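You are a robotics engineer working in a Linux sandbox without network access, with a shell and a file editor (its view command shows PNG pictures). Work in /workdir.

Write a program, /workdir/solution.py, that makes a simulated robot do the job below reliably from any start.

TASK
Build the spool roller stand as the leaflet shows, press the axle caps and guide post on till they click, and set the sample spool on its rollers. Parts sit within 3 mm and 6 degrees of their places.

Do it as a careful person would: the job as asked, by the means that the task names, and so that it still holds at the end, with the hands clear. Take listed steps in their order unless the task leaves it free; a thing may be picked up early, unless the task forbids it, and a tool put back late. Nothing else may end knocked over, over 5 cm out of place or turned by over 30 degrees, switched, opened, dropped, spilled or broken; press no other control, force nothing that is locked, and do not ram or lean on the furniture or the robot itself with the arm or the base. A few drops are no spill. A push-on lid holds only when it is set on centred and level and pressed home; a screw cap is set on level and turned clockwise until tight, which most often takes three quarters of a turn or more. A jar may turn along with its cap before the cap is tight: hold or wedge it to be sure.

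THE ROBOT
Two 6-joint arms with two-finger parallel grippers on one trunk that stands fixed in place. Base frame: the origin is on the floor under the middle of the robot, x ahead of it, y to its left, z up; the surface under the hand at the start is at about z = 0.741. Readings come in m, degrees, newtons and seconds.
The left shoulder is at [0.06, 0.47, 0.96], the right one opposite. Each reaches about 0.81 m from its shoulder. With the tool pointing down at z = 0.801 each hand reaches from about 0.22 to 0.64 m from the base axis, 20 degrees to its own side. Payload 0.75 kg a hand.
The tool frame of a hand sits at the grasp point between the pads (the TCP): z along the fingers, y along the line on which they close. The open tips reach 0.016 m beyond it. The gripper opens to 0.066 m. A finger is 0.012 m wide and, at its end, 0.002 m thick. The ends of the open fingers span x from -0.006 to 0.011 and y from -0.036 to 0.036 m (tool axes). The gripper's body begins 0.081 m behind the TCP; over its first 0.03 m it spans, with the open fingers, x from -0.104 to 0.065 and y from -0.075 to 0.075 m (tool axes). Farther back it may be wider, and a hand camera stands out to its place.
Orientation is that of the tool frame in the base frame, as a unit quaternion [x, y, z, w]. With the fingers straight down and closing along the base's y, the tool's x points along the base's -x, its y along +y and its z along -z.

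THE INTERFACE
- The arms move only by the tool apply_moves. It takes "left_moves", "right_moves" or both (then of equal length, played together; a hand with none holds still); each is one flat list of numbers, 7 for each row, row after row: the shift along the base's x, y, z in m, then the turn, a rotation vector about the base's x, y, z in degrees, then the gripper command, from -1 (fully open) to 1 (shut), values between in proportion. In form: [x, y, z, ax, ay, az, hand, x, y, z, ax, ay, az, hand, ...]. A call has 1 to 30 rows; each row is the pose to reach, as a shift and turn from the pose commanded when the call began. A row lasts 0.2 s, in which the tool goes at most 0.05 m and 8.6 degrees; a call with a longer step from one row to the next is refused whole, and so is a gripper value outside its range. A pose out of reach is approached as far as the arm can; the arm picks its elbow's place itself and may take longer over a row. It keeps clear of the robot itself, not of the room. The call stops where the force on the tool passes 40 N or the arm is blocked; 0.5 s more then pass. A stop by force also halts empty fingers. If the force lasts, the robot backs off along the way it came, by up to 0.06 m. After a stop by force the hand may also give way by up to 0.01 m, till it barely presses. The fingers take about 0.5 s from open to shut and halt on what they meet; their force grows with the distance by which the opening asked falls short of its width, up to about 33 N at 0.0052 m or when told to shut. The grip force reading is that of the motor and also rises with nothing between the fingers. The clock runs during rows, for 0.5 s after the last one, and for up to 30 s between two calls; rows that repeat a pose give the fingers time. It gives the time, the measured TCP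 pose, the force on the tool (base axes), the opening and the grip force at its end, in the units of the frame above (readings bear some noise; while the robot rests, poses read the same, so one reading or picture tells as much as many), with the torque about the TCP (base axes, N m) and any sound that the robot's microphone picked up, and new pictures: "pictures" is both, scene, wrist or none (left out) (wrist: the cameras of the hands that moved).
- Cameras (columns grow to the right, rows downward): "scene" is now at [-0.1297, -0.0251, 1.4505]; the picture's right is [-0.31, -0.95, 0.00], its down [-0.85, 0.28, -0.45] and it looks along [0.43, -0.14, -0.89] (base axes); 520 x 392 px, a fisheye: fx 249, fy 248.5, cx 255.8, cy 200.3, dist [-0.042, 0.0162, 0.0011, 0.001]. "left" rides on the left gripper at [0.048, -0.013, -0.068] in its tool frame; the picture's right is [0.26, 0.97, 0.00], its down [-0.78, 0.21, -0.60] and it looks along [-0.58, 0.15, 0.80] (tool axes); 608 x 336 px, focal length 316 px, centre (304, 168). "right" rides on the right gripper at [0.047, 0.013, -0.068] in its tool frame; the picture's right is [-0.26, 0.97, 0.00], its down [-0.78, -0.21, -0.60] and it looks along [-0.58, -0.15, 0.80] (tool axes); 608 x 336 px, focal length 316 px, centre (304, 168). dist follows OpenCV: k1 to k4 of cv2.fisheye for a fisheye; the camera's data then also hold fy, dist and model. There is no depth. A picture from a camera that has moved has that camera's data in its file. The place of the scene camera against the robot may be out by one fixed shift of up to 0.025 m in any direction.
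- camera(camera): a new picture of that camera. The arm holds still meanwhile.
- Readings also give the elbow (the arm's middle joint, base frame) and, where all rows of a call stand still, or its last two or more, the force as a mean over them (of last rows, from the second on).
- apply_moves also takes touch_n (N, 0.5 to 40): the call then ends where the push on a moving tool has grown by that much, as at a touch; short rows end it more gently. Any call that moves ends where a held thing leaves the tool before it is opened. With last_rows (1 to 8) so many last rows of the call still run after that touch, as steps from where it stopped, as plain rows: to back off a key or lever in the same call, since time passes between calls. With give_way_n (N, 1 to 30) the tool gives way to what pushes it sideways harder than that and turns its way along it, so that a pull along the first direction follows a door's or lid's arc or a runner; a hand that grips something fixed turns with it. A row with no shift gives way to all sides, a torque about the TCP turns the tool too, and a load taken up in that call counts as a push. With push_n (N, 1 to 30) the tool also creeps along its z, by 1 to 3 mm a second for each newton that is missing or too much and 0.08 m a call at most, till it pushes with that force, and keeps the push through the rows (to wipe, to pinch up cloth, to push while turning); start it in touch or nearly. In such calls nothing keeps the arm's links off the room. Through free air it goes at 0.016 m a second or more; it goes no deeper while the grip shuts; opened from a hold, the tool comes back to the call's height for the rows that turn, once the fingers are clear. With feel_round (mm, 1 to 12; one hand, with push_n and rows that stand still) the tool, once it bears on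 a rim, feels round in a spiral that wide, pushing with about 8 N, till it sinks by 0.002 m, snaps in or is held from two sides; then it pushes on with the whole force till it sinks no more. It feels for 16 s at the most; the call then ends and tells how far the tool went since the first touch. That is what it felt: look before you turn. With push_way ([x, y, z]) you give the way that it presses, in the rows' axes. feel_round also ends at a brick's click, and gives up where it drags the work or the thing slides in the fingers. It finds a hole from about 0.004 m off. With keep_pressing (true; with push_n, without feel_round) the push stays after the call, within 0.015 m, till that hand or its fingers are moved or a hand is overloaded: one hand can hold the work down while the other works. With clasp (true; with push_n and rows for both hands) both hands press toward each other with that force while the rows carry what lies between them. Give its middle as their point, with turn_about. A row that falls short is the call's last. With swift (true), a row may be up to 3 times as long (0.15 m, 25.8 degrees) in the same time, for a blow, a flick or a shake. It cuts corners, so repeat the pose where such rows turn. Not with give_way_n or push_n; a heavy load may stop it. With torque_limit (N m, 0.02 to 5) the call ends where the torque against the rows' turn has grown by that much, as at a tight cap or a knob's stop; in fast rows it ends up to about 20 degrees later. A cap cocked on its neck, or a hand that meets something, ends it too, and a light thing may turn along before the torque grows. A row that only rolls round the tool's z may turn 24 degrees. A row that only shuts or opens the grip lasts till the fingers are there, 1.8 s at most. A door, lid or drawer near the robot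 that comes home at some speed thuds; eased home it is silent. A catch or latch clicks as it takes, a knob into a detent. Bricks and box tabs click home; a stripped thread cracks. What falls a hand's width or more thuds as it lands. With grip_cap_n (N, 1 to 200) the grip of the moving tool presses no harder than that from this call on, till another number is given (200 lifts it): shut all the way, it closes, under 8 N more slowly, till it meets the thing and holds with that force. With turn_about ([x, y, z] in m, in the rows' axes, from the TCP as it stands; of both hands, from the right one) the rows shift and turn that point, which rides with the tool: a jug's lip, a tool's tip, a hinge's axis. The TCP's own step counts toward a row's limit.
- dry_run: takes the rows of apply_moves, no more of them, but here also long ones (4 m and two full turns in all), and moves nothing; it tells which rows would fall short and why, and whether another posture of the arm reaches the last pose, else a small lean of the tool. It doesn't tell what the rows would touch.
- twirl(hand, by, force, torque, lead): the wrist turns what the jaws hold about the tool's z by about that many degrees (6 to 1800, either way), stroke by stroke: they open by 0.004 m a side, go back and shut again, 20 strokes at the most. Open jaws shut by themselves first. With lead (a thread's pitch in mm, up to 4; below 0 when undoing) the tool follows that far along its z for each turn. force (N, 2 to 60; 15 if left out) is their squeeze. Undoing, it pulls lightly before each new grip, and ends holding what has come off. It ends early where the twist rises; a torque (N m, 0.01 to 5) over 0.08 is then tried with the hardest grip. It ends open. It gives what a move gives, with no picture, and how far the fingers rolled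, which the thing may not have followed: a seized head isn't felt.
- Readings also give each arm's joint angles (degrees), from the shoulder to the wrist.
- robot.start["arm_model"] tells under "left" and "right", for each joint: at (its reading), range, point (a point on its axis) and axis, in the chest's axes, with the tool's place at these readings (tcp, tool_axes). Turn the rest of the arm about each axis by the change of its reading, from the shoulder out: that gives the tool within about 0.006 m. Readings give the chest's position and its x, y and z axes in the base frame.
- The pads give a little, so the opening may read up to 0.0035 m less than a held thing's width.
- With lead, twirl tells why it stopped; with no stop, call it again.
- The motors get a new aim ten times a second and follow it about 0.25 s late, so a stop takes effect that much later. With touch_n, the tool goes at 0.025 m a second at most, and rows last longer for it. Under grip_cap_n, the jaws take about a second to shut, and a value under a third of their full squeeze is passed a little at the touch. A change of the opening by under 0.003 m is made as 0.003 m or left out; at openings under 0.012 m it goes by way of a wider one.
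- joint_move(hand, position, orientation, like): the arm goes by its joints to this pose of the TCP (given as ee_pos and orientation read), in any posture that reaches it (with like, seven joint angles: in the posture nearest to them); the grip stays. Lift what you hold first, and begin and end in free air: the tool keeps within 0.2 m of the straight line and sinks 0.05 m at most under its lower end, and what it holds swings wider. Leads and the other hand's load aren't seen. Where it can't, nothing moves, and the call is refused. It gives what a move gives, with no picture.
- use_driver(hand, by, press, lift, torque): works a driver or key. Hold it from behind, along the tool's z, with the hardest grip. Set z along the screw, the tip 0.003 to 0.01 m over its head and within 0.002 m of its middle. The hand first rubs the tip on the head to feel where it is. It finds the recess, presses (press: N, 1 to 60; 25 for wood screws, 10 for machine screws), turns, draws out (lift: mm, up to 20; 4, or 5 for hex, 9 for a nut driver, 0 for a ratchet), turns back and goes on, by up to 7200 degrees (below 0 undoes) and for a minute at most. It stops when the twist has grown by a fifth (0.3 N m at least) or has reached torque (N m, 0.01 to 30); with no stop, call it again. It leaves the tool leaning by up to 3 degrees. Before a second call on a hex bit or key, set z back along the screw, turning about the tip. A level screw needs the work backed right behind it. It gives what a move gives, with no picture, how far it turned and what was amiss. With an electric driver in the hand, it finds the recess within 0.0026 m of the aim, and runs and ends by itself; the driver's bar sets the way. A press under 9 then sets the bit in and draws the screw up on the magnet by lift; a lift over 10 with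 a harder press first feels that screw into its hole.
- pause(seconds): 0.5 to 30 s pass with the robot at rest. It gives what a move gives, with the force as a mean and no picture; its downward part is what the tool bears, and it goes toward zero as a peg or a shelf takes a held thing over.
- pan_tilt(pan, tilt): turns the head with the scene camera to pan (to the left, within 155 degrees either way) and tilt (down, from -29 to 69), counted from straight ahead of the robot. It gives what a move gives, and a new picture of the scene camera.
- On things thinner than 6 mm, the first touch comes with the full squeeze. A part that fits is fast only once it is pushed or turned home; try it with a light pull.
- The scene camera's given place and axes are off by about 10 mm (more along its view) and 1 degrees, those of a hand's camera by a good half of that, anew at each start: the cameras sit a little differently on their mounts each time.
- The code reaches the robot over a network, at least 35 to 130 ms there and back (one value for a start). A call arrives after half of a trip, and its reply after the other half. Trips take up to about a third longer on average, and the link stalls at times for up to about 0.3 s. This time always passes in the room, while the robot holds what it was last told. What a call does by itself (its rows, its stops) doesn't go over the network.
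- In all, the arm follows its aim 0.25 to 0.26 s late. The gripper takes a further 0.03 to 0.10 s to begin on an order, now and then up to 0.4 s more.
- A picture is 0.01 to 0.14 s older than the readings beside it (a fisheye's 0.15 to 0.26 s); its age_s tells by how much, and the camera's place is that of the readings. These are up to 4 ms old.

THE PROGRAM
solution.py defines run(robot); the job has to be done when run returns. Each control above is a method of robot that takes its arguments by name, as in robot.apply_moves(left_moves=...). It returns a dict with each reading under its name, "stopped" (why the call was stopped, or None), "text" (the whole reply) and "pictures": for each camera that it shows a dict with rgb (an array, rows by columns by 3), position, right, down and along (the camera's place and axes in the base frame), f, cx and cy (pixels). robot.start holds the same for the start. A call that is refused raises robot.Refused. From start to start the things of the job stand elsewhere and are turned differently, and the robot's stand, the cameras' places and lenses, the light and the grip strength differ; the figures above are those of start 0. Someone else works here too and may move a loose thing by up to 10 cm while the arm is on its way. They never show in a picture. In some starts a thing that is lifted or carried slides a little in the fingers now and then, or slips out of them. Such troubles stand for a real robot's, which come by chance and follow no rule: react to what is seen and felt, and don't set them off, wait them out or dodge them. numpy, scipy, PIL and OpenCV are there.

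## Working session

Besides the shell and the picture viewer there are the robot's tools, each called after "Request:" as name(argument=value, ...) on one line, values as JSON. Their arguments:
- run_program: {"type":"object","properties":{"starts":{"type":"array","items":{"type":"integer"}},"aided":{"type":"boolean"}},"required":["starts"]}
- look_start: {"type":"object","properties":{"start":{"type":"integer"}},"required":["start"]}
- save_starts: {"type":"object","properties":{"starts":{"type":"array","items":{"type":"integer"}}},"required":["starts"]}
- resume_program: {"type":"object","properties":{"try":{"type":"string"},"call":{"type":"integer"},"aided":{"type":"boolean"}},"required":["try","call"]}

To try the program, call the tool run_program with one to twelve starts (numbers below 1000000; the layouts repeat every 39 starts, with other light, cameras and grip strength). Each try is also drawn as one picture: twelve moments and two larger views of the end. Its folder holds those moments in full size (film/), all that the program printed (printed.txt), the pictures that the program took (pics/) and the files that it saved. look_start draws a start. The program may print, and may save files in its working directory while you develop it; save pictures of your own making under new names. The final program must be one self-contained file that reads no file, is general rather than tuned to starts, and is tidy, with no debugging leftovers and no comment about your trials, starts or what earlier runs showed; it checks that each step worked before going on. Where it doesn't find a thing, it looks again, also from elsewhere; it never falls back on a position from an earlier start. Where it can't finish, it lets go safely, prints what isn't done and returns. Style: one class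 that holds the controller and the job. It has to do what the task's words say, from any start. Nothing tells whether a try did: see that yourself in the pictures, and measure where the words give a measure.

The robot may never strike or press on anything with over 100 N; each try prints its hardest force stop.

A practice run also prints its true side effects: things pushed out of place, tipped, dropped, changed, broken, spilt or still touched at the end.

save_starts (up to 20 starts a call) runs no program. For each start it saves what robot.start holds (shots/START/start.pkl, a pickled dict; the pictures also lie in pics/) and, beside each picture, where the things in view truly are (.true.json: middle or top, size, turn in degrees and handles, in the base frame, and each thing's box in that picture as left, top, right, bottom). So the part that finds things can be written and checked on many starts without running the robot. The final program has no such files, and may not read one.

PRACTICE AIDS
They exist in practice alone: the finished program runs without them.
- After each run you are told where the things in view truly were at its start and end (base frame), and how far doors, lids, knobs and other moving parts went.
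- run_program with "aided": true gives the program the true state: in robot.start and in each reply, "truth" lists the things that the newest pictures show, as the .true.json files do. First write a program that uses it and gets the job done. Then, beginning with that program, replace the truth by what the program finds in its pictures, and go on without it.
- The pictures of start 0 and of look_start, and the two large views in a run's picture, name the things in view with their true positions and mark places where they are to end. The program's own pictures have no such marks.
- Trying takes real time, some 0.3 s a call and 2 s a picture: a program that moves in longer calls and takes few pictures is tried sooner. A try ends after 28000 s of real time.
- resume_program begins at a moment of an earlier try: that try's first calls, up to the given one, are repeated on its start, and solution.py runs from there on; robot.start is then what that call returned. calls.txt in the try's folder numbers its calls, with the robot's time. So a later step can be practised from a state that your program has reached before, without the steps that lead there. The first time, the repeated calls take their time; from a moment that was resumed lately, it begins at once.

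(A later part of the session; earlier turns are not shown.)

```bash
cd /workdir; cat src/72_look.py src/70_control.py
```

```text
    # ------------------------------------------------------------ what lies where

    def add(self, kind, T=np.eye(4), on=None):
        """Notes a thing, along with what a rack of its kind holds. It counts as lost until it is seen."""
        thing = Record(number=len(self.things), kind=kind, pose=T, on=on, lost=on is None, presses=0)
        self.things.append(thing)
        for rider, offset in kind.holds:
            self.add(rider, T @ offset, thing)
        return thing

    def family(self, thing):
        return [thing] + [rider for rider in self.things if rider.on is thing]

    def shift(self, thing, T):
        change = nudge(twist(T)) @ inv(thing.pose)
        for member in self.family(thing):
            member.pose = change @ member.pose

    def group(self, thing):
        """The shapes of a thing and of what lies on it, with their poses in its frame."""
        return [(member.kind.shape, inv(thing.pose) @ member.pose) for member in self.family(thing)]

    def bodies(self, *but):
        """Shape and pose of every thing whose place is known, but for these and what lies on them."""
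        return [(thing.kind.shape, thing.pose) for thing in self.things
                if not (thing.on or thing).lost and thing not in but and not (thing.on and thing.on in but)]

    def hand(self, arm):
        return hand_bodies(arm.pose, round(arm.width / MM))

    # ------------------------------------------------------------ looking

    def look(self, arm):
        picture = self.listen(self.robot.camera(camera=arm.side))['pictures'][arm.side]
        view = make_view(picture['rgb'], arm.pose @ arm.mount, picture['f'], (picture['cx'] - 0.5, picture['cy'] - 0.5))
        view.fingers, view.q, view.hand = finger_shape(round(arm.width / MM, 1)), arm.q, self.hand(self.other(arm))
        view.hidden = grown(render(view, [(view.fingers, arm.pose)]), 3)
        return view

    def match(self, thing, views, guess, prior, reaches=(16, 12, 8, 5, 3, 2), jolt=np.zeros(6)):
        """Fits a thing and what lies on it to views, with everything else in the way."""
        sights = [(view, self.group(thing), self.bodies(thing) + view.hand) for view in views]
        return fit(sights, guess, prior, reaches, jolt)

    def viewpoints(self, arm, point, distance):
        """Tool poses whose camera sees a point between the fingertips from about so far, and their costs."""
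        eye = frame(arm.mount[:3, 3], FINGERTIPS - arm.mount[:3, 3], Y)
        tools, costs = [], []
        for tilt, scale in product((8, 22, 36, 50, 60), (1, 1.25, 1.6, 2.1, 2.8)):
            eyes = turns(Z, 12)[:, None] @ at(turn=Y * (180 - tilt)) @ pose(-Z * distance * scale) @ turns(Z, 12)
            tools.append(pose(point) @ eyes.reshape(-1, 4, 4) @ inv(eye))
            costs.append(0.5 * strain(arm.side, tools[-1]) + ((tilt - 25) / 40) ** 2 + 2 * (scale - 1))
        return np.vstack(tools), np.concatenate(costs)

    def go_first(self, arm, point, tools, costs, obstacles=()):
        """Travels to the cheapest viewpoint with room around it and a free line of sight; tells whether it did."""
        solid = self.bodies() + self.fence + self.hand(self.other(arm)) + list(obstacles)
        screens = [(shape, inv(T)) for shape, T in solid if not engulfs(shape, T, point, 10 * MM)]
        roomy = (T for T in tools[np.argsort(costs)[:min(2000, np.isfinite(costs).sum())]]
                 if all(cast(shape, (U @ T @ arm.mount)[:3, 3], apply(U, [point])) > 1 for shape, U in screens)
                 and is_clear(arm.side, T, OPEN, solid, self.table, 25 * MM))
        for T in islice(roomy, 60):
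            if self.route(arm, T):
                self.travel(arm, T)
                self.set_fingers(arm, OPEN)
                return True
        return False

    def view_of(self, point, distance, sides=(0 * Z,), obstacles=()):
        """A view of a point by whichever free hand gets the better one, if possible from one of these sides."""
        options = []
        for arm in [arm for arm in self.arms.values() if not arm.load]:
            tools, costs = self.viewpoints(arm, point, distance)
            costs += 0.1 * norm(inverse(arm.side, tools) - arm.q, axis=1)
            costs -= 6 * (unit((tools @ arm.mount)[:, :3, 3] - point) @ unit(np.atleast_2d(sides)).T).max(1)
            options.append((arm, tools, costs))
        for arm, tools, costs in sorted(options, key=lambda option: option[2].min()):
            if not self.other(arm).load:
                self.park(self.other(arm))
            if self.go_first(arm, point, tools, costs, obstacles):
                return self.look(arm)
        raise RuntimeError('no camera gets a view of the place')

    def overviews(self):
        """Views from high up: the middle of the table first, then its sides, then all from other angles."""
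        for toward, y in product((Z, Z + 0.5 * Y, Z - 0.5 * Y), (0.14, -0.14, 0.42, -0.42)):
            yield self.view_of(np.array([0.42 - 0.1 * abs(y), y, self.table]), 0.42, toward)

    def sightings(self, thing, view, prior=ON_TABLE, rests=1):
        """The fits of a thing to the patches of its colour in a view, the most convincing first."""
        guesses = detect(view, thing.kind, self.group(thing), thing.kind.rests[:rests], self.table,
                         self.bodies(thing) + view.hand)
        guesses = [guess for guess in guesses if not any(engulfs(*body, guess.pose[:3, 3], MM) for body in self.fence)]
        fits = []
        for guess in guesses[:9]:
            middle = guess.pose[:3, 3]
            if any(engulfs(*body, np.r_[middle[:2], self.table + PLATE], MM) for body in self.bodies(thing)):
                middle[:] = backproject(view, project(view, middle)[0], middle[2] + PLATE)
            found = self.match(thing, [view], guess.pose, prior)
            found.merit = found.support * found.shown ** 0.25 * guess.overlap ** 0.5
            if found.support > 0.5 and found.shown > 12:
                fits.append(found)
        return sorted(fits, key=lambda found: -found.merit)

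    def find(self, thing, views, rests=1):
        """Looks for a thing in views, and takes a sighting for true once a second, closer view bears it out."""
        thing.on, thing.lost, tried = None, True, []
        for view in views:
            for sighting in self.sightings(thing, view, rests=rests):
                point = sighting.pose[:3, 3]
                if sum(norm(point - other) < 15 * MM for other in tried) > 3 * (sighting.support > 0.8):
                    continue
                tried.append(point)
                closer = self.view_of(point, 0.13 + 1.2 * thing.kind.shape.radius, view.camera[:3, 3] - point)
                fits = [self.match(thing, [closer], sighting.pose, ON_TABLE), *self.sightings(thing, closer, rests=rests)]
                for found in sorted(fits, key=lambda found: -found.support * found.shown ** 0.25):
                    if found.support > 0.6 and found.shown > 15 and norm(found.pose[:3, 3] - point) < 15 * MM:
                        self.shift(thing, found.pose)
                        thing.lost = thing.kind is CAP and not self.find_hole(thing)
                        if not thing.lost:
                            return
                        break
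        raise RuntimeError(f'the {thing.kind.name} is nowhere to be seen')

    def find_hole(self, cap):
        """Looks at a cap's ends and notes the open one as its front; tells whether the views show which that is."""
        for _ in range(2):
            if cap.pose[2, 0] > -0.5:
                view = self.view_of(cap.pose[:3, 3], 0.14, cap.pose[:3, 0] + 0.3 * Z)
                if not self.recheck(cap, [view]):
                    return False
                print('dbg hole', round(hollowness(view, cap.pose), 3))
                if hollowness(view, cap.pose) > 0.2:
                    return True
            cap.pose = cap.pose @ at(turn=Z * 180)
            if cap.pose[2, 0] < -0.5:
                return True
        return False

    def lodged(self, thing, step):
        """How a part would lie on the base if let go in a step's seat. An axle stays as far out, and droops."""
        T = inv(self.base.pose) @ thing.pose
        if step.kind is not AXLE:
            return T if thing.on is self.base else step.seat
        return (withdrawn(step, np.clip(T[0, 3] - step.seat[0, 3], 0, step.depth), -7)
                @ frame(step.seat[:3, 3], T[:3, 2] * (Y + Z), np.cross(T[:3, 2], X)))

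    def empty_seats(self, thing):
        """The free seats for a part, on the racks and on the base."""
        seats = [(rack, seat) for rack in self.things for held, seat in rack.kind.holds if held is thing.kind]
        seats += [(self.base, self.lodged(thing, step)) for step in STEPS if step.kind is thing.kind]
        return [(holder, seat) for holder, seat in seats
                if all(norm((rider.pose - holder.pose @ seat)[:3, 3]) > 8 * MM
                       for rider in self.family(holder) if rider.kind is thing.kind)]

    def lies_in(self, thing, holder, seat, focus=0 * X):
        """Looks at a seat from two sides or more. If the thing is about there, notes just how it lies."""
        outward, views = X * np.sign(apply(seat, focus)[0]), []
        thing.on, thing.pose = holder, holder.pose @ seat
        slack = certainty((8 if thing.kind is AXLE else 2, 2, 2, 4, 4, 4), thing.pose, thing.pose @ pose(-focus))
        for toward in Y + 0.6 * outward, -Y + 0.6 * outward, outward:
            view = self.view_of(apply(thing.pose, focus), 0.15 + thing.kind.shape.radius,
                                holder.pose[:3, :3] @ (Z + 0.8 * toward))
            if not (self.tie(view, holder) if views else self.recheck(holder, [view])):
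                raise RuntimeError(f'the {holder.kind.name} does not show where it should be')
            views.append(view)
            found = len(views) > 1 and self.recheck(thing, views[-2:], slack)
            if found and (found.support > 0.62 or thing.kind is not CAP):
                thing.lost = False
                return True
        thing.on, thing.lost = None, True
        return False

    def refind(self, thing):
        """Looks for a thing that is not where it was: in the seats below it, around that place, then everywhere."""
        thing.on, thing.lost = None, True
        point = np.r_[thing.pose[:2, 3], self.table]
        for holder, seat in self.empty_seats(thing):
            if norm((holder.pose @ seat)[:2, 3] - point[:2]) < 40 * MM and self.lies_in(thing, holder, seat):
                return
        nearby = (self.view_of(point, 0.3, toward) for toward in (Z, Z - 0.6 * X))
        self.find(thing, (view for views in (nearby, self.overviews()) for view in views), rests=None)

    def calibrate_camera(self, arm):
        """Finds how the camera sits on the hand from its pictures of the fingers."""
        sights = []
        for opening in 20, 44, OPEN:
            self.set_fingers(arm, opening)
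            view = self.look(arm)
            view.camera, view.hidden = arm.mount, np.zeros_like(view.hidden)
            sights.append((view, [(view.fingers, np.eye(4))], []))
        found = fit(sights, np.eye(4), certainty((5, 5, 5, 0.6, 0.6, 0.6)), (50, 40, 30, 20, 12, 8, 4, 2, 2))
        arm.mount = inv(found.pose) @ arm.mount

    def sight_base(self, view):
        """A convincing fit of the base to a view, or None."""
        fits = self.sightings(self.base, view, ANYHOW) + [self.match(self.base, [view], self.base.pose, ANYHOW)]
        return next((found for found in fits if found.support > 0.8 and found.shown > 80), None)

    def circle_base(self, arm, distance, height, count):
        """Sees the base from postures as unlike as can be, with the fingertips above a height."""
        self.park(self.other(arm))
        point, seen = self.base.pose[:3, 3], []
        tools, costs = self.viewpoints(arm, point, distance)
        costs[(tools[:, 2, 3] < self.table + height) | (tools[:, 2, 2] > -0.65)] = np.inf
        joints, novelty = inverse(arm.side, tools) * [2, 2, 2, 1, 2, 0.5], np.full(len(tools), 2.0)
        for _ in range(count):
            if self.go_first(arm, point, tools, costs - 2 * novelty):
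                novelty = np.minimum(novelty, norm(joints - arm.q * [2, 2, 2, 1, 2, 0.5], axis=1))
                found = self.sight_base(self.look(arm))
                if found:
                    seen.append(Record(arm=arm, reading=arm.q - arm.offset, base=inv(arm.pose) @ found.pose,
                                       information=found.information))
        return seen

    def calibrate_arms(self, distance, height, count):
        """Finds the joints' offsets and the table's height that make all views of the base agree."""
        for _ in range(3):
            seen = [sight for arm in self.arms.values() for sight in self.circle_base(arm, distance, height, count)]
            if len(seen) >= count:
                offsets, sureness, base, misfit = solve_offsets(list(self.arms.values()), seen)
                if misfit < 1.8 * MM:
                    for arm, offset, sure in zip(self.arms.values(), offsets, sureness):
                        arm.offset, arm.sureness = offset, sure
                    for thing in self.things:
                        thing.pose = pose(Z * (base[2, 3] - self.table)) @ thing.pose
                    self.table = base[2, 3]
                    self.shift(self.base, base)
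                    self.read(self.reply)
                    return
            self.find_base()
        raise RuntimeError('the views of the base do not agree')

    def find_base(self):
        found = next(filter(None, map(self.sight_base, self.overviews())), None)
        if not found:
            raise RuntimeError('the base is nowhere to be seen')
        self.shift(self.base, found.pose)
        self.base.lost = False

    def survey(self):
        """Calibrates cameras and arms, and finds the whole kit."""
        del self.things[:], self.fence[1:]
        for arm in self.arms.values():
            self.anchor(arm)
            self.park(arm)
            self.calibrate_camera(arm)
        self.base = self.add(BASE)
        self.find_base()
        self.calibrate_arms(0.29, 0.19, 6)
        views = tee(self.overviews(), 5)
        axle_rack, bearing_rack = self.add(AXLE_RACK), self.add(BEARING_RACK)
        self.find(axle_rack, views[0])
        self.find(bearing_rack, views[1])
        behind = frame(Z * self.table + self.base.pose[:3, 3] * [1, 1, 0], Z,
                       np.cross(Z, axle_rack.pose[:3, 3] - bearing_rack.pose[:3, 3]))
        depth = max(apply(inv(behind) @ T, shape.corners)[:, 1].max() for shape, T in self.bodies())
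        self.fence.append((LEAFLET, behind @ pose(Y * (depth + 5 * MM))))
        for kind, stream in zip((POST, CAP, CAP), views[2:]):
            self.find(self.add(kind), stream)
        self.outline = np.vstack([apply(T, shape.corners) for shape, T in self.bodies()])
        for step in STEPS:
            self.parts.append(next(thing for thing in self.things if thing.kind is step.kind and thing not in self.parts))

# ---------------------------------------------------------------- the controller and the job

OPEN = 66
PLATE = 3.6 * MM
PARKED = {side: at(330, y, 1040, Y * 180) for side, y in zip(HANDS, (420, -420))}
ON_TABLE = certainty((20, 20, 0.3, 0.15, 0.15, 10))
ANYHOW = certainty((30, 30, 30, 5, 5, 10))
IN_PLACE = certainty((3, 3, 0.4, 0.2, 0.2, 3))
SLID = certainty((1, 1, 0.01, 0.01, 0.01, 1))
BETWEEN_HANDS = certainty((0.4, 0.4, 0.3, 0.2, 0.2, 0.2))


class Builder:
    """Moves the arms, keeps track of the things on the table and works through the leaflet."""

    def __init__(self, robot):
        self.robot, self.table, self.things, self.fence = robot, 0.741, [], [(TRUNK, np.eye(4))]
        self.base, self.parts, self.outline, self.done, self.clicked = None, [], None, 0, False
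        self.arms = {}
        for side in HANDS:
            picture = robot.start['pictures'][side]
            camera = frame(picture['position'], np.array(picture['along']), picture['down'])
            self.arms[side] = Record(
                side=side, mount=inv(forward(side, read_joints(side, robot.start))) @ camera, pose=np.eye(4),
                offset=np.zeros(6), sureness=np.diag(np.radians([1, 0.4, 0.6, 2, 1.5, 3]) ** -2),
                bias=np.zeros(6), drag=np.zeros(6), lessons=0, push=np.zeros(6), opening=OPEN,
                load=None, engaged=False)
        self.read(robot.start)

    # ------------------------------------------------------------ moving

    def other(self, arm):
        return self.arms[HANDS[arm.side == 'left']]

    def listen(self, reply):
        self.clicked |= 'snap' in reply['text'] or 'click' in reply['text']
        return reply

    def read(self, reply):
        self.reply = self.listen(reply)
        for side, arm in self.arms.items():
            before, arm.q = arm.pose, read_joints(side, reply) + arm.offset
            arm.pose, arm.width = forward(side, arm.q), reply[side + '_grip_width']
            if arm.load:
                self.shift(arm.load, arm.pose @ inv(before) @ arm.load.pose)

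    def command(self, arm, q, way):
        """The motor angles that bring the soft joints to q against weight, friction and the wanted push."""
        push = arm.push + wrench(Z * (arm.load.kind.weight if arm.load else 0))
        return q - arm.offset + lead(arm.side, q, push) + arm.bias + way * (friction(arm.side, q) + arm.drag)

    def aim_at(self, arm, aim):
        """Sends the motors to these angles outright, which is more exact than by rows."""
        T = forward(arm.side, aim)
        self.read(self.robot.joint_move(hand=arm.side, position=T[:3, 3].tolist(),
                                        orientation=Rotation.from_matrix(T[:3, :3]).as_quat().tolist(),
                                        like=self.reply[arm.side + '_joint angles']))
        arm.aim = aim

    def anchor(self, arm):
        """Tells an arm to stay where it is, so that later rows start from a known command."""
        arm.push = np.zeros(6)
        self.aim_at(arm, self.command(arm, arm.q, 0))

    def heed_stop(self, arm):
        stopped = self.reply['stopped']
        if stopped:
            self.anchor(arm)
            self.anchor(self.other(arm))
            raise RuntimeError(stopped)

    def send(self, arm, path):
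        """Plays motor angles, a row each."""
        for first in range(0, len(path), 30):
            aims = path[first:first + 30]
            steps = np.array([gap(forward(arm.side, arm.aim), forward(arm.side, aim)) for aim in aims])
            rows = np.c_[steps[:, :3], steps[:, 3:] / DEG, np.full(len(aims), 1 - 2 * arm.opening / OPEN)]
            self.read(self.robot.apply_moves(**{arm.side + '_moves': rows.ravel().tolist()}))
            arm.aim = aims[-1]
            self.heed_stop(arm)

    def hop(self, arm, aim):
        """Makes a short move."""
        try:
            self.aim_at(arm, aim)
            self.heed_stop(arm)
        except self.robot.Refused:
            self.send(arm, np.linspace(arm.aim, aim, 4 + int(row_count(arm.side, arm.aim, aim)))[1:])

    def drive(self, arm, q, free=True):
        """Moves an arm straight to joint angles. In free air, what it misses by teaches its bias and drag."""
        way = np.sign(q - arm.q) * (abs(q - arm.q) > 0.03 * DEG)
        first, last = self.command(arm, arm.q, way), self.command(arm, q, way)
        rows = row_count(arm.side, first, last)
        if rows > 0.1 and abs(first - arm.aim).max() > 0.5 * DEG:
            self.hop(arm, first)
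        if rows < 0.5:
            self.hop(arm, last)
        else:
            shares = (1 - np.cos(np.linspace(0, np.pi, 3 + int(1.6 * rows)))) / 2
            self.send(arm, first + np.outer(shares[1:], last - first))
            arm.lessons = 0
        if free:
            arm.lessons += 1
            miss = np.clip(q - arm.q, -0.5 * DEG, 0.5 * DEG) / (min(arm.lessons + 3, 9) if rows < 0.5 else 9)
            arm.bias += miss * abs(way)
            arm.drag += 0.6 * miss * way

    def joints_for(self, arm, T, focus):
        """Joint angles for a tool pose. A slight change is made without the elbow, and is exact at the focus."""
        q = inverse(arm.side, T)
        if abs(q[2] - arm.q[2]) < 0.8 * DEG:
            rows = jacobian(arm.side, q, focus) * np.repeat([1, 0.03], 3)[:, None]
            q += (arm.q[2] - q[2]) * np.insert(-np.linalg.pinv(np.delete(rows, 2, 1)) @ rows[:, 2], 2, 1)
        return q

    def glide(self, arm, T, stride=15 * MM, within=np.inf, focus=None, free=True):
        """Moves the tool along a line in strides, then corrects till the focus is within so much of its place."""
        focus = apply(T, FINGERTIPS) if focus is None else focus
        start, step = arm.pose, gap(arm.pose, T)
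        for share in np.linspace(0, 1, 2 + int(norm(step[:3]) / stride))[1:]:
            U = moved(start, step * share)
            self.drive(arm, self.joints_for(arm, U, focus), free)
        for attempt in range(12):
            if norm(apply(arm.pose @ inv(T), focus) - focus) < within * (1 + attempt / 10):
                break
            self.drive(arm, self.joints_for(arm, T, focus), free)

    def route(self, arm, goal, margin=15 * MM, swerve=0 * X):
        """Joint angles along the lowest way to a tool pose that keeps a margin from everything, or None."""
        loads = placed(self.group(arm.load), inv(arm.pose) @ arm.load.pose) if arm.load else []
        obstacles = self.bodies(arm.load) + self.fence + self.hand(self.other(arm))
        ends = np.array([apply(T, FINGERTIPS) for T in (arm.pose, goal)])
        for shy, height in product((0, 0.04), (0, 0.08, 0.11, 0.15, 0.2, 0.26, 0.32)):
            knots = [arm.q, inverse(arm.side, goal)]
            for T in arm.pose, goal:
                rise = self.table + height - T[2, 3]
                if rise > 0:
                    home, apart = unit(np.array([SHOULDER[arm.side] - T[:3, 3], (T - self.other(arm).pose)[:3, 3]]))
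                    above = pose(rise * (Z + swerve) + (0.25 * rise * home + shy * apart) * [1, 1, 0]) @ T
                    knots.insert(-1, np.clip(inverse(arm.side, above), JOINT_LOW, JOINT_HIGH))
            tools = (forward(arm.side, q) for a, b in zip(knots, knots[1:])
                     for q in np.linspace(a, b, 2 + int(2 * row_count(arm.side, a, b)))[1:])
            if all(is_clear(arm.side, T, round(arm.width / MM), obstacles, self.table,
                            min(margin, 0.2 * norm(ends - apply(T, FINGERTIPS), axis=1).min()), loads) for T in tools):
                return knots[1:]
        return None

    def travel(self, arm, goal):
        knots = self.route(arm, goal)
        if knots is None:
            self.glide(arm, pose(LIFT) @ arm.pose)
            options = product((15 * MM, 7 * MM, 2 * MM, 0), 0.4 * np.array([0 * X, X, Y, -X, -Y]))
            knots = next(filter(None, (self.route(arm, goal, *option) for option in options)), None)
        if knots is None:
            raise RuntimeError('there is no free way for the hand')
        for q in knots:
            self.drive(arm, q)

    def park(self, arm):
        """Takes an arm out of the way, after the other one if that one hems it in."""
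        other = self.other(arm)
        if norm(gap(arm.pose, PARKED[arm.side])) > 0.05:
            if not other.engaged and not self.route(arm, PARKED[arm.side]):
                self.travel(other, PARKED[other.side])
            self.travel(arm, PARKED[arm.side])

    def set_fingers(self, arm, opening):
        """Opens the fingers to so many millimetres; 0 grips."""
        if opening != arm.opening:
            arm.opening = opening
            self.send(arm, [arm.aim] * 3)
```

```bash
cd /workdir; cat src/60_plan.py; cat tools/ev.py tools/ofit.py tools/ov.sh; ls runs | tail -14
```

```text
# ---------------------------------------------------------------- planning

BACK_OFF = pose(-Z * 45 * MM)
LIFT = Z * 32 * MM
RUN_UP = 8 * MM
HOLD_DOWN, TABLE_GRIP = 24, 11


def hand_bodies(tool, opening):
    return [(shape, tool) for shape in hand_shapes(opening)]


def is_clear(side, tool, opening, obstacles, table, margin=0.5 * MM, loads=()):
    """Whether hand, forearm and loads keep a margin from the table and from (shape, pose) obstacles."""
    bodies = hand_bodies(tool, opening) + [(shape, tool @ T) for shape, T in loads]
    if min(apply(T, shape.corners)[:, 2].min() for shape, T in bodies) < table + margin:
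        return False
    forearm = np.linspace(*chain(side, inverse(side, tool))[2:4, :3, 3], 12)
    return not any(any(collide(shape, T, other, U, margin) for shape, T in bodies)
                   or touches(other, apply(inv(U), forearm), 45 * MM) for other, U in obstacles)


def make_station(kind, poses, way_out, table, obstacles, seat=()):
    """A place where a thing is gripped or let go in any of these poses, with the strain of each hand and grip.

    The bodies of the seat may touch the thing, but not the hand.
    """
    tools = poses @ np.array([grip.tool for grip in kind.grips])[:, None]
    upright = tools[..., 2, 2] < -0.5
    way = np.array([tools[upright], tools[upright] @ BACK_OFF, pose(way_out) @ tools[upright]])
    costs = np.full((2,) + upright.shape, np.inf)
    costs[:, upright] = [strain(side, way).max(0) for side in HANDS]
    return Record(kind=kind, poses=poses, way_out=way_out, table=table, obstacles=obstacles, seat=list(seat),
                  costs=costs, checked=np.zeros(costs.shape, bool))


def serves(side, grip, T, station):
    """Whether the hand gets to and from a thing at pose T, both empty and with the thing."""
    tool, shape, bodies = T @ grip.tool, station.kind.shape, station.seat + station.obstacles
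    carried = [pose(station.way_out * share) @ tool for share in (1, 0.5)]
    loads = [(shape, inv(grip.tool))] if station.way_out.any() else []
    return (is_clear(side, carried[0], grip.opening, station.obstacles, station.table, 4 * MM, loads)
            and all(is_clear(side, U, grip.opening, bodies + [(shape, T)], station.table) for U in (tool, tool @ BACK_OFF))
            and all(is_clear(side, U, grip.opening, bodies, station.table) for U in carried))


def grip_costs(*stations):
    """For each hand and grip, the least cost of serving all stations that is not ruled out yet."""
    return sum(station.costs.min(2) for station in stations) + [grip.cost for grip in stations[0].kind.grips]


def choose_grip(*stations, limit=np.inf):
    """The best hand and grip that serve all stations, with the thing's pose at each; or None."""
    while True:
        costs = grip_costs(*stations)
        hand, number = np.unravel_index(costs.argmin(), costs.shape)
        plan = Record(cost=costs.min(), side=HANDS[hand], grip=stations[0].kind.grips[number], poses=[])
        if not plan.cost < limit:
            return None
        for station in stations:
            choice = hand, number, station.costs[hand, number].argmin()
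            plan.poses.append(station.poses[choice[2]])
            if not (station.checked[choice] or serves(plan.side, plan.grip, plan.poses[-1], station)):
                station.costs[choice] = np.inf
                break
            station.checked[choice] = True
        else:
            return plan


def choose_touch(side, grips, base, obstacles, table, other_hand=()):
    """The easiest of these grips on the stand that a hand has room for, or None."""
    plans = [Record(side=side, grip=grip, way=base @ grip.tool @ np.array([np.eye(4), BACK_OFF])) for grip in grips]
    for plan in plans:
        plan.cost = strain(side, plan.way).max() - 2 * (1 + plan.way[0, 2, 2]) + plan.grip.cost
    return next((plan for plan in sorted(plans, key=lambda plan: plan.cost) if plan.cost < np.inf
                 and all(is_clear(side, T, plan.grip.opening, other_hand, 0, 6 * MM)
                         and is_clear(side, T, plan.grip.opening, obstacles, table) for T in plan.way)), None)


def thrust(step, base, pusher):
    """The most newtons with which one hand can push a step's part while the other holds the base down."""
    line = apply(base, step.seat[:3, 3]), base[:3, :3] @ step.way
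    return min(strength(pusher, *line), strength(HANDS[pusher == 'left'], *line) + TABLE_GRIP)


def overhang(outline, point):
    """How far a point lies outside the convex hull of an outline, seen from above."""
    return max(0, -cv2.pointPolygonTest(cv2.convexHull(np.float32(outline[:, :2])), point[:2].tolist(), True))


def slideway(start, goal, obstacles):
    """Poses along which the base slides past all obstacles, turning all along, early or late; or None."""
    step = gap(start, goal)
    count = 2 + int(max(norm(step[:3]) / (20 * MM), norm(step[3:]) / (12 * DEG)))
    even, early, late = np.linspace(0, 1, count), *np.clip(np.linspace((0, -1), (2, 1), 2 * count), 0, 1).T
    for shares in (even, even), (early, late), (late, early):
        way = [moved(start, step * np.repeat(share, 3)) for share in zip(*shares)][1:]
        if not any(collide(BASE.shape, T, shape, U, 2 * MM) for T in way for shape, U in obstacles):
            return way
    return None


def free_spots(kind, outline, obstacles, table, pitch, rests):
    """The poses in which a thing stands apart from all obstacles, with its middle inside an outline."""
    def cells(points):
        return np.clip(points[..., :2] / (2 * MM) + 600, 0, 1199).astype(np.int32)

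    inside, taken = np.zeros((2, 1200, 1200), np.uint8)
    cv2.fillConvexPoly(inside, cv2.convexHull(cells(outline)), 1)
    for shape, T in obstacles:
        cv2.fillConvexPoly(taken, cv2.convexHull(cells(apply(T, shape.corners))), 1)
    firm, free = ~grown(1 - inside, 4).T, ~grown(taken, 5).T
    middles = np.array([(x, y, table) for x, y in product(np.arange(-1, 1, pitch), repeat=2)])
    poses = np.array([pose(middle) @ rests for middle in middles[firm[tuple(cells(middles).T)]]]).reshape(-1, 4, 4)
    rim = np.array(list(product(*np.linspace(kind.shape.low, kind.shape.high, 7).T)))
    return np.array([T for T in poses if free[tuple(cells(apply(T, rim)).T)].all()])


import sys,glob,re
d=sorted(glob.glob(f'/workdir/runs/{sys.argv[1]}*'),key=len)[0]; lo,hi=(int(sys.argv[2]),int(sys.argv[3])) if len(sys.argv)>3 else (0,10**6); pat=sys.argv[4] if len(sys.argv)>4 else '^(?!sfit)'
for l in open(d+'/ev.txt'):
    p=l.split(None,2)
    if len(p)<3 or not p[0].isdigit() or not lo<=int(p[0])<=hi or not re.search(pat,p[2]): continue
    s=re.sub(r'\s+',' ',p[2]).replace('PRINT ','').replace('recheck ','').replace('[ ','[').replace(' ]',']'); s=re.sub(r'-?0\.(?=[ \]])','0',s); s=re.sub(r'(\d)\.0?(?=[ \]])',r'\1',s); s=re.sub(r'(?<!\d)0\.','.',s); s=re.sub(r'^fit ','f',s); s=s.replace(' tilt 0 ',' ')
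    if 'y' not in sys.argv[5:]: s=re.sub(r' yaw \S+','',s)
    print(p[0],s[:230])
exec(open('/workdir/solution.py').read()); exec(open('/workdir/tools/st.py').read())
def load(run):
    d=sorted(glob.glob(f'/workdir/runs/{run}*'),key=len)[0]; L=pickle.load(open(d+'/log.pkl','rb')); L['run']=run; return L
def at_call(L,i,side):
    b=state(L['run'],next(iter(L['states']))); f=[f for f in L['fits'] if f['views'][0][0]<=i][-1]
    for t,(n,T,on,lost) in zip(b.things,f['things']): t.pose,t.on,t.lost=T,None if on is None else b.things[on],lost
    b.shift(b.things[f['n']],f['pose']); r=L['calls'][i][2]
    for a in b.arms.values(): a.load=None
    b.read([c[2] for c in L['calls'][:i] if c[0]!='camera' and not isinstance(c[2],str)][-1]); b.robot=Record(camera=lambda **k:r)
    return b,b.look(b.arms[side]),f
#!/bin/sh
# overview of a run
python3 /workdir/tools/ev.py $1 ${2:-0} ${3:-9999} '^(> press|> line_up|> refind|> move_to|> slide|> seize axle a|PRINT (seat|trouble|dbg vice)|TEXT (heard|stop))' | grep -v 'trouble: [0-9]* stopped' | cut -c1-64 | sed 's/^[0-9]* dbg vice /v/; s/^\(v.*\) \[.*/\1/; s/> line_up \(.\).*/L\1/; s/> press_home \([0-9]*\).*/P\1/; s/> seize.*/S/; s/^[0-9]* seat /s/; s/ *$//; s/TEXT //; s/stopped.*(\(.\).* hand): the/\1/; s/trouble: [0-9]* /!/; s/the //g' | awk '/^v/{n++;l=$0;next} {if(n)printf "%dx%s;",n,l; n=0; printf "%s;",$0}'; echo
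101_start3
102_start10
102_start11
102_start2
102_start20
102_start21
102_start29
102_start3
102_start34
102_start4
102_start5
102_start7
102_start9
fake12_
```

```bash
cd /workdir; cat tools/hook.py tools/st.py tools/resume.py | cut -c1-220; for s in 4 11; do echo == $s; tools/ov.sh 102_start$s | cut -c1-2500; done
```

```text
# ======== DEV HOOK
import pickle, time, traceback, sys
np.set_printoptions(precision=2, suppress=True, linewidth=200)
U6 = np.repeat([MM, DEG], 3)
TN = {'roller stand base': BASE, 'bearing rack': BEARING_RACK, 'axle rack': AXLE_RACK, 'filament guide post': POST, 'black axle cap': CAP,
      'blue bearing': BEARING, 'flanged roller': ROLLER, 'steel axle': AXLE, 'small sample spool': SPOOL}
EV = []; CALLS = []; FITS = []; DRV = []; LAST = Record(truth=None, t=0)
def ev(*a): EV.append(f'{len(CALLS):4d} {LAST.t:6.1f} ' + ' '.join(str(x) for x in a))
class Tap:
    def __init__(s, r): s.r = r; s.start = LAST.start; s.Refused = r.Refused
    def __getattr__(s, n):
        def f(**k):
            try: r = getattr(s.r, n)(**k)
            except s.Refused as e: CALLS.append((n, None, str(e))); ev('REFUSED', e); raise
            CALLS.append((n, None, r)); LAST.t = r.get('time', LAST.t)
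            if n == 'camera': tr = r.get('truth'); LAST.truth = tr['things'] if isinstance(tr, dict) else tr
            for l in r['text'].split('\n'):
                if not l.startswith('stops so far') and any(w in l.lower() for w in ('sound', 'click', 'thud', 'reach', 'stop', 'heard', 'clear')): ev('TEXT', l[:200])
            return r
        return f
def terr(kind, T):
    c = [t for t in LAST.truth or [] if TN.get(t['name']) is kind]
    if not c: return ''
    t = min(c, key=lambda t: norm(np.array(t['centre']) - T[:3, 3])); p = np.array(t['centre'])
    if kind in (BASE, BEARING_RACK, AXLE_RACK): p[2] = t['foot_top_z'][0]
    return f"err{((T[:3,3]-p)*1000).round(1)} yaw {np.arctan2(T[1,0],T[0,0])/DEG:.0f}/{t['yaw']} tilt {t['tilt']}"
STATES = {}
KINDS = {k.name: k for k in TN.values()}
def snap(b):
    import io
    class P(pickle.Pickler):
        def persistent_id(s, o): return 'L' if o is LEAFLET else o.name if isinstance(o, Record) and hasattr(o, 'grips') else None
    f = io.BytesIO(); P(f).dump({k: v for k, v in vars(b).items() if k not in ('robot', 'reply', 'heard')}); return f.getvalue()
def unsnap(b, data):
    import io
    class P(pickle.Unpickler):
        def persistent_load(s, n): return LEAFLET if n == 'L' else KINDS[n]
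    fresh = b.arms; vars(b).update(P(io.BytesIO(data)).load())
    for t in b.things: t.presses = 0
    for h in HANDS: b.arms[h].push = np.zeros(6); vars(b.arms[h]).update({k: v for k, v in vars(fresh[h]).items() if k not in vars(b.arms[h])})
def instrument():
    m0, d0, l0 = Builder.match, Builder.drive, Builder.look
    def look(s, arm):
        v = l0(s, arm); v.call = len(CALLS) - 1; v.side = arm.side; v.tool = arm.pose; v.width = arm.width; return v
    def match(s, thing, views, guess, *a, **k):
        f = m0(s, thing, views, guess, *a, **k); who = sys._getframe(1).f_code.co_name
        if len(a) > 2: return f
        FITS.append(dict(n=thing.number, views=[(v.call, v.side, v.camera, v.tool, v.width) for v in views], guess=guess, pose=f.pose, a=a, k=k, table=s.table, hands={h: (x.pose, x.width) for h, x in s.arms.items()},
                         things=[(t.kind.name, t.pose, t.on.number if t.on else None, t.lost) for t in s.things]))
        ev('fit' if who != 'sightings' else 'sfit', len(FITS) - 1, who, thing.kind.name, f'{f.support:.2f}/{f.shown:.0f}', 'd', (gap(guess, f.pose) / U6).round(1), terr(thing.kind, f.pose)); return f
    def drive(s, a, q, free=True):
        q0 = a.q; d0(s, a, q, free); h = a.side
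        DRV.append((len(CALLS), h, free, q0, q, a.q, np.c_[a.bias, a.drag], a.push.copy(), a.aim + a.offset, sys._getframe(2).f_code.co_name, s.reply[h + '_contact_force'], a.width))
    r0 = Builder.recheck
    def recheck(s, thing, views, *a):
        g, n, k = thing.pose, len(EV), len(FITS); f = r0(s, thing, views, *a); del EV[n:], FITS[k + 1:]
        if f: FITS[k]['pose'] = f.pose
        ev('fit', k, sys._getframe(1).f_code.co_name[:4], thing.kind.name, *([f'{f.support:.2f}/{f.shown:.0f}', 'd', (gap(g, f.pose) / U6).round(1), terr(thing.kind, f.pose)] if f else ['NONE'])); return f
    Builder.recheck = recheck
    Builder.match, Builder.drive, Builder.look = match, drive, look
    def wrap(n):
        f0 = getattr(Builder, n)
        def f(s, *a, **k):
            if n == 'press_home': STATES.setdefault(f'p{a[0]}', (len(CALLS), snap(s)))
            if n == 'mount': STATES.setdefault(a[0], (len(CALLS), snap(s)))
            ev('>', n, *[x.kind.name if hasattr(x, 'kind') else x.side if hasattr(x, 'side') else x for x in a if isinstance(x, (Record, int, float)) and not hasattr(x, 'tool')]); r = f0(s, *a, **k)
            if n == 'close_on': ev('width', round(a[0].width*1000,1), 'grasp err', (twist(inv(a[1].pose @ a[2].tool) @ a[0].pose) / U6).round(1))
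            if n == 'calibrate_arms': ev('cal', s.table, *[x.offset / DEG for x in s.arms.values()], terr(BASE, s.base.pose))
            return r
        setattr(Builder, n, f)
    for n in WRAP:
        if hasattr(Builder, n): wrap(n)
WRAP = 'find refind calibrate_arms seize close_on release mount free_hands move_to_spot press_home tamp line_up verify slide_base stage_base'.split()
def dump():
    open('ev.txt', 'w').write('\n'.join(EV) + '\n')
    pickle.dump(dict(calls=CALLS, fits=FITS, drv=DRV, states=STATES, start=LAST.start), open('log.pkl', 'wb'))
_print = print
def print(*a):
    ev('PRINT', *a)
    if not str(a[0]).startswith(('short', 'seat', 'dbg')): _print(*a) if len(sys.argv) > 99 or str(a[0]).startswith(("EXC", "trouble", "Not")) or a[1:2] == ("calls",) else 0
_run = run
def run(robot):
    instrument(); LAST.start = robot.start; t0 = time.time()
    import threading, ctypes; me = threading.get_ident()
    def dog():
        n, t = 0, time.time()
        while time.time() - t < 900 and time.time() - t0 < 11000:
            time.sleep(5)
            if len(CALLS) != n: n, t = len(CALLS), time.time()
        ctypes.pythonapi.PyThreadState_SetAsyncExc(ctypes.c_ulong(me), ctypes.py_object(TimeoutError))
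    threading.Thread(target=dog, daemon=True).start()
    if 'RESUME' in globals():
        Builder.prepare = lambda b: unsnap(b, RESUME)
        LAST.start = dict(robot.pause(seconds=0.5), pictures={h: robot.camera(camera=h)['pictures'][h] for h in HANDS})
    try: _run(Tap(robot))
    except Exception as e: print('EXC', repr(e), [f'{x.name}:{x.lineno}' for x in traceback.extract_tb(e.__traceback__) if x.name != 'f'][2:])
    finally: print(len(CALLS), 'calls', sum(c[0] == 'camera' for c in CALLS), 'pics', LAST.t, 's; real', round(time.time() - t0)); dump()
# exec after solution.py: state(RUN, step) gives a Builder without a robot
import glob, pickle
def state(run, step):
    d = sorted(glob.glob(f'/workdir/runs/{run}*'),key=len)[0]; L = pickle.load(open(d + '/log.pkl', 'rb'))
    b = Builder(Record(start=L['start'])); unsnap(b, L['states'][step][1]); return b

print = _print
# resume.py RUN step [extra.py]: builds a solution.py that carries on from that step
import sys,glob,pickle,os
d=sorted(glob.glob(f'/workdir/runs/{sys.argv[1]}*'),key=len)[0]; L=pickle.load(open(d+'/log.pkl','rb')); k=sys.argv[2]; n,data=L['states'][int(k) if k.isdigit() else k]
last=int(open(d+'/calls.txt').read().split('\n')[-2].split()[0]); n=last-sum(not isinstance(c[2],str) for c in L['calls'][n:])
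open('/tmp/res.py','w').write(f'\n\nRESUME = {data!r}\n'+''.join(open(f).read() for f in sys.argv[3:])); os.system('/workdir/build.sh /tmp/res.py'); print(os.path.basename(d),'call',n)
== 4
176 Ll;s0 [-.4 .1 -.6] .2;229 Ll;s1 [.5 .4 -1.3] 1.1;287 Ll;s2 [-1 .7 -1.4] 1.4;347 Ll;s3 [.7 .6 -1.3] 1.8;402 Ll;s4 [-1 .1 -.3] .2;461 Ll;s5 [-.9 -.1 -.1] .2;496 > move_to_spot guide post;526 > slide_base;573 S;594 Lr;s6 [16.3 .1 .4] 1.7;885 P6;21xvr 28 -2.5;s6 [-.2 -.4 .3] 1;1007 > slide_base;1034 S;1052 Lr;1275 r force on tool p;1304 r force on tool p;s7 [16.8 .3 .6] 1.7;1326 P7;21xvr 28 -2.5;s7 [-.1 .6 .7] .9;1458 > move_to_spot axle cap;1524 Ll;s8 [-1.4 .1 -.6] 1.3;1572 P8;4xv13 .6;1590 heard: snap;1xv19 -1.1;s8 [.1 0 -.6] 1.2;1609 !axle cap cannot be gripped;1612 > refind axle cap;1627 !axle cap cannot be gripped;1630 > refind axle cap;1646 !axle cap cannot be gripped;1649 > refind axle cap;1665 !axle cap cannot be gripped;1668 > refind axle cap;1684 !axle cap cannot be gripped;1687 > refind axle cap;1703 !axle cap cannot be gripped;1706 > refind axle cap;1723 !axle cap cannot be gripped;1726 > refind axle cap;1742 !axle cap cannot be gripped;1745 > refind axle cap;1761 !axle cap cannot be gripped;1764 > refind axle cap;1780 !axle cap cannot be gripped;1783 > refind axle cap;1799 !axle cap cannot be gripped;
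== 11
141 > slide_base;227 !fingers missed bearing;247 !fingers missed bearing;270 !fingers missed bearing;291 !fingers missed bearing;314 !fingers missed bearing;345 Lr;s0 [.1 -.1 -.1] .5;408 Ll;s1 [.4 .2 .5] 4.3;476 Ll;s2 [-1.2 -.9 -1.6] 4;526 Ll;s3 [1.1 -.8 -1.4] 3.1;591 Ll;621 Ll;s4 [-.1 0 0] .6;677 Ll;s5 [.8 0 .3] .1;713 S;729 Lr;932 r arm was blocked; the;1034 r arm was blocked; th;1073 r arm was blocked; th;1111 r arm was blocked; th;1139 r arm was blocked; th;1161 r arm was blocked; th;1183 r arm was blocked; th;1206 r arm was blocked; th;s6 [17.9 .2 .4] 1.8;1249 P6;19xvr 28 -2.4;s6 [0 -.5 .2] .5;1386 S;1407 Lr;1511 r arm was blocked; th;s7 [17.2 -.3 .3] 1.6;1596 P7;18xvr 30 -2.4;s7 [.1 .1 -.1] 2.6;1747 !axle cap cannot be gripped;1750 > refind axle cap;1766 !axle cap cannot be gripped;1771 > refind axle cap;1786 !axle cap cannot be gripped;1791 > refind axle cap;1806 !axle cap cannot be gripped;1811 > refind axle cap;1822 !axle cap cannot be gripped;1827 > refind axle cap;1842 !axle cap cannot be gripped;1847 > refind axle cap;1862 !axle cap cannot be gripped;1867 > refind axle cap;1882 !axle cap cannot be gripped;1887 > refind axle cap;1898 !axle cap cannot be gripped;1903 > refind axle cap;1918 !axle cap cannot be gripped;1923 > refind axle cap;1938 !axle cap cannot be gripped;
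```

```bash
cd /workdir; python3 tools/ev.py 102_start4 1595 1632 . y; echo; python3 tools/ev.py 102_start11 1730 1768 '^(?!sfit)' y; echo;  python3 tools/ev.py 102_start11 200 345 '^(?!sfit)' y | head -50; ls runs/102_start4 runs/102_start4/film
```

```text
1600 > mount 8 
1605 f254 lies base .85/609 d [.6 .1 .2 .1 0 -.4] err[3.4 1.3 -.1] yaw -112/-113 
1609 f255 tie base .61/471 d [-.8 -.1 .2 .1 .2 .5] err[2.6 1.2 .1] yaw -112/-113 
1609 f256 lies axle cap .76/177 d [-.1 -.1 -.6 -.2 -.3 0] err[3.4 1 .7] yaw -113/157 tilt 90 
1609 seat 8 [.1 0 -.6] 1.2 
1609 > mount 9 
1609 > stage_base 
1609 > seize axle cap axle cap 
1609 trouble: 9 the axle cap cannot be gripped 
1609 > free_hands 
1612 f257 conf base .84/634 d [-.1 -.1 -.2 .1 .1 -.1] err[3.3 1.2 -.3] yaw -113/-113 
1612 > mount 9 
1612 > refind axle cap 
1612 > find axle cap 
1615 sfit 258 sightings axle cap 1.00/43 d [1.2 -.9 0 0 0 -1.8] err[2.7 -1.2 .2] yaw 78/78 tilt 90 
1615 sfit 259 sightings axle cap 1.00/43 d [1.2 -.9 0 0 0 -1.7] err[2.7 -1.2 .2] yaw -102/78 tilt 90 
1615 sfit 260 sightings axle cap .60/62 d [.5 -.2 0 0 0 0] err[2.8 -1.2 -1.3] yaw 168/78 tilt 90 
1615 sfit 261 sightings axle cap .60/62 d [.5 -.2 0 0 0 0] err[2.8 -1.2 -1.3] yaw 168/78 tilt 90 
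1615 sfit 262 sightings axle cap .60/62 d [.5 -.2 0 0 0 0] err[2.8 -1.2 -1.3] yaw 168/78 tilt 90 
1615 sfit 263 sightings axle cap .60/62 d [.5 -.2 0 0 0 -.1] err[2.8 -1.2 -1.3] yaw -12/78 tilt 90 
1615 sfit 264 sightings axle cap .60/62 d [.5 -.2 0 0 0 -.1] err[2.8 -1.2 -1.3] yaw -12/78 tilt 90 
1615 sfit 265 sightings axle cap .60/62 d [.5 -.2 0 0 0 -.1] err[2.8 -1.2 -1.3] yaw -12/78 tilt 90 
1615 sfit 266 sightings axle cap .37/44 d [1.3 -.7 0 0 0 4.3] err[2.8 -1 .2] yaw 134/78 tilt 90 
1618 f267 find axle cap .99/64 d [-.1 1.2 0 0 0 0] err[2.6 .1 .3] yaw 78/78 tilt 90 
1618 sfit 268 sightings axle cap 1.00/64 d [.5 -.5 0 0 0 -1.7] err[2.6 .1 .3] yaw 78/78 tilt 90 
1618 sfit 269 sightings axle cap 1.00/64 d [.5 -.5 0 0 0 -1.8] err[2.6 .1 .3] yaw -102/78 tilt 90 
1618 sfit 270 sightings axle cap .29/121 d [-.1 -.4 0 0 0 -2] err[1.6 -.2 -1.3] yaw -19/78 tilt 90 
1618 sfit 271 sightings axle cap .29/121 d [-.1 -.4 0 0 0 -2] err[1.6 -.2 -1.3] yaw -19/78 tilt 90 
1618 sfit 272 sightings axle cap .29/121 d [-.1 -.4 0 0 0 -2] err[1.6 -.2 -1.3] yaw -19/78 tilt 90 
1618 sfit 273 sightings axle cap .29/121 d [-.1 -.4 0 0 0 -1.9] err[1.6 -.2 -1.3] yaw -177/78 tilt 90 
1618 sfit 274 sightings axle cap .29/121 d [-.1 -.4 0 0 0 -1.9] err[1.6 -.2 -1.3] yaw -177/78 tilt 90 
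1618 sfit 275 sightings axle cap .29/121 d [-.1 -.4 0 0 0 -1.9] err[1.6 -.2 -1.3] yaw -177/78 tilt 90 
1618 sfit 276 sightings axle cap .48/32 d [.7 .6 0 0 0 4.1] err[63.5 28.8 3.8] yaw 84/78 tilt 90 
1621 f277 find axle cap 1.00/104 d [.3 -.2 -.3 0 0 .7] err[3 -.2 -.1] yaw 79/78 tilt 90 
1621 dbg hole .041 
1627 f278 find axle cap .99/91 d [-.6 .2 .3 0 0 -.8] err[2.3 0 .2] yaw -102/78 tilt 90 
1627 dbg hole .486 
1627 > stage_base 
1627 > seize axle cap axle cap 
1627 trouble: 9 the axle cap cannot be gripped 
1627 > free_hands 
1630 f279 conf base .85/558 d [-.8 -.1 -.4 .1 .2 .3] err[2.4 1.2 -.7] yaw -112/-113 
1630 > mount 9 
1630 > refind axle cap 
1630 > find axle cap 

1730 > release left 
1735 > mount 7 
1743 f327 lies base .87/366 d [-1.7 3.1 .4 .1 -.1 7.6] err[3.5 4.5 0] yaw -75/-75 
1747 f328 tie base .77/476 d [-1.1 -.2 .2 -.2 .1 .1] err[2.3 4.3 .2] yaw -74/-75 
1747 f329 lies axle .85/100 d [1.5 .3 .1 -2.4 10.6 -2.6] err[4.9 4.7 -1.4] yaw -77/15 tilt 90 
1747 seat 7 [.1 .1 -.1] 2.6 
1747 > mount 8 
1747 > stage_base 
1747 > seize axle cap axle cap 
1747 trouble: 8 the axle cap cannot be gripped 
1747 > free_hands 
1750 f330 conf base .79/575 d [-.5 0 .3 0 0 0] err[2.9 4.5 .4] yaw -75/-75 
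1750 > mount 8 
1750 > refind axle cap 
1750 > find axle cap 
1759 f340 find axle cap .90/72 d [-.1 .1 .1 0 0 -.7] err[-.1 2.8 -.4] yaw 111/110 tilt 90 
1762 f350 find axle cap 1.00/107 d [-.8 .7 -.2 0 0 0] err[-.8 3.5 -.6] yaw 111/110 tilt 90 
1762 dbg hole .036 
1766 f351 find axle cap .99/106 d [1.1 -1.4 -.1 0 0 -.3] err[.3 2.1 -.7] yaw -69/110 tilt 90 
1766 dbg hole .905 
1766 > stage_base 
1766 > seize axle cap axle cap 
1766 trouble: 8 the axle cap cannot be gripped 
1766 > free_hands 

201 f207 sight_base base .99/251 d [-.3 -.6 -.1 -.2 -.1 -.1] err[3.3 3.7 -.1] yaw -90/-91 
205 f211 sight_base base 1.00/198 d [.4 -.1 0 .1 -.2 -.1] err[3.9 4.2 -.1] yaw -90/-91 
210 f215 sight_base base .95/245 d [.2 .2 -.2 0 -.2 0] err[3.8 4.5 -.3] yaw -90/-91 
210 cal .7400310849477469 [.87 .06 .3 0 .68 -1.96] [-.53 .23 -.37 2.81 -1.27 -1.97] err[3.2 4.1 0] yaw -90/-91 
210 > mount 0 
210 > seize bearing bearing 
214 f216 seiz bearing rack .80/230 d [.6 -.4 -.6 -.3 -.1 -.1] err[1.3 4.9 -1.5] yaw -77/-77 
214 f217 seiz bearing .76/35 d [-.1 -.2 0 0 0 .5] err[1.6 3.3 -1.2] yaw 104/-167 tilt 90 
214 > close_on right bearing 
222 > release right 
227 trouble: 0 the fingers missed the bearing 
227 > free_hands 
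231 f218 conf base 1.00/238 d [-.2 .2 0 0 0 0] err[3 4.3 0] yaw -90/-91 
231 > mount 0 
231 > seize bearing bearing 
235 f219 seiz bearing rack .85/224 d [0 -.6 0 -.1 .1 -.1] err[1.4 5.3 -1.5] yaw -77/-77 
235 f220 seiz bearing .92/25 d [-.1 -.3 0 0 0 -.4] err[2.3 3.6 -.9] yaw 103/7 tilt 90 
235 > close_on right bearing 
242 > release right 
247 trouble: 0 the fingers missed the bearing 
247 > free_hands 
251 f221 conf base 1.00/240 d [-.1 0 -.1 0 0 0] err[2.9 4.3 -.1] yaw -90/-91 
251 > mount 0 
251 > seize bearing bearing 
255 f222 seiz bearing rack .79/234 d [.3 -.4 -.2 .1 -.1 .4] err[1.6 4.8 -1.7] yaw -76/-77 
255 f223 seiz bearing .89/37 d [.4 -.1 .1 0 0 .4] err[2.3 3.3 -2.3] yaw 104/95 tilt 92 
255 > close_on right bearing 
265 > release right 
270 trouble: 0 the fingers missed the bearing 
270 > free_hands 
274 f224 conf base 1.00/236 d [0 -.5 0 0 0 -.1] err[2.9 3.9 -.1] yaw -90/-91 
274 > mount 0 
274 > seize bearing bearing 
278 f225 seiz bearing rack .79/229 d [-.4 -.5 -.2 .1 -.1 .2] err[1.2 5.3 -1.8] yaw -76/-77 
278 f226 seiz bearing .82/47 d [-.1 0 -.1 0 0 .1] err[2.1 3.3 -1.9] yaw 105/-42 tilt 89 
278 > close_on right bearing 
286 > release right 
291 trouble: 0 the fingers missed the bearing 
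291 > free_hands 
294 f227 conf base 1.00/243 d [.1 .4 0 0 0 0] err[2.9 4.2 -.1] yaw -90/-91 
294 > mount 0 
294 > seize bearing bearing 
298 f228 seiz bearing rack .77/229 d [.5 -.1 .2 -.1 0 .1] err[1.8 6.2 -1.6] yaw -76/-77 
298 f229 seiz bearing .76/46 d [0 -.1 -.1 0 0 -.5] err[2.8 3.9 -1.6] yaw 104/-63 tilt 89 
298 > close_on right bearing 
309 > release right 
314 trouble: 0 the fingers missed the bearing 
314 > free_hands 
317 f230 conf base 1.00/240 d [0 -.1 .1 0 0 .1] err[3 4.1 0] yaw -90/-91 
317 > mount 0 
runs/102_start4:
calls.txt
ev.txt
film
film.png
log.pkl
pics
printed.txt
solution.py

runs/102_start4/film:
00_0s.png
01_56s.png
02_127s.png
03_221s.png
04_390s.png
05_605s.png
06_931s.png
07_1145s.png
08_1424s.png
09_1756s.png
10_2283s.png
11_2743s.png
```

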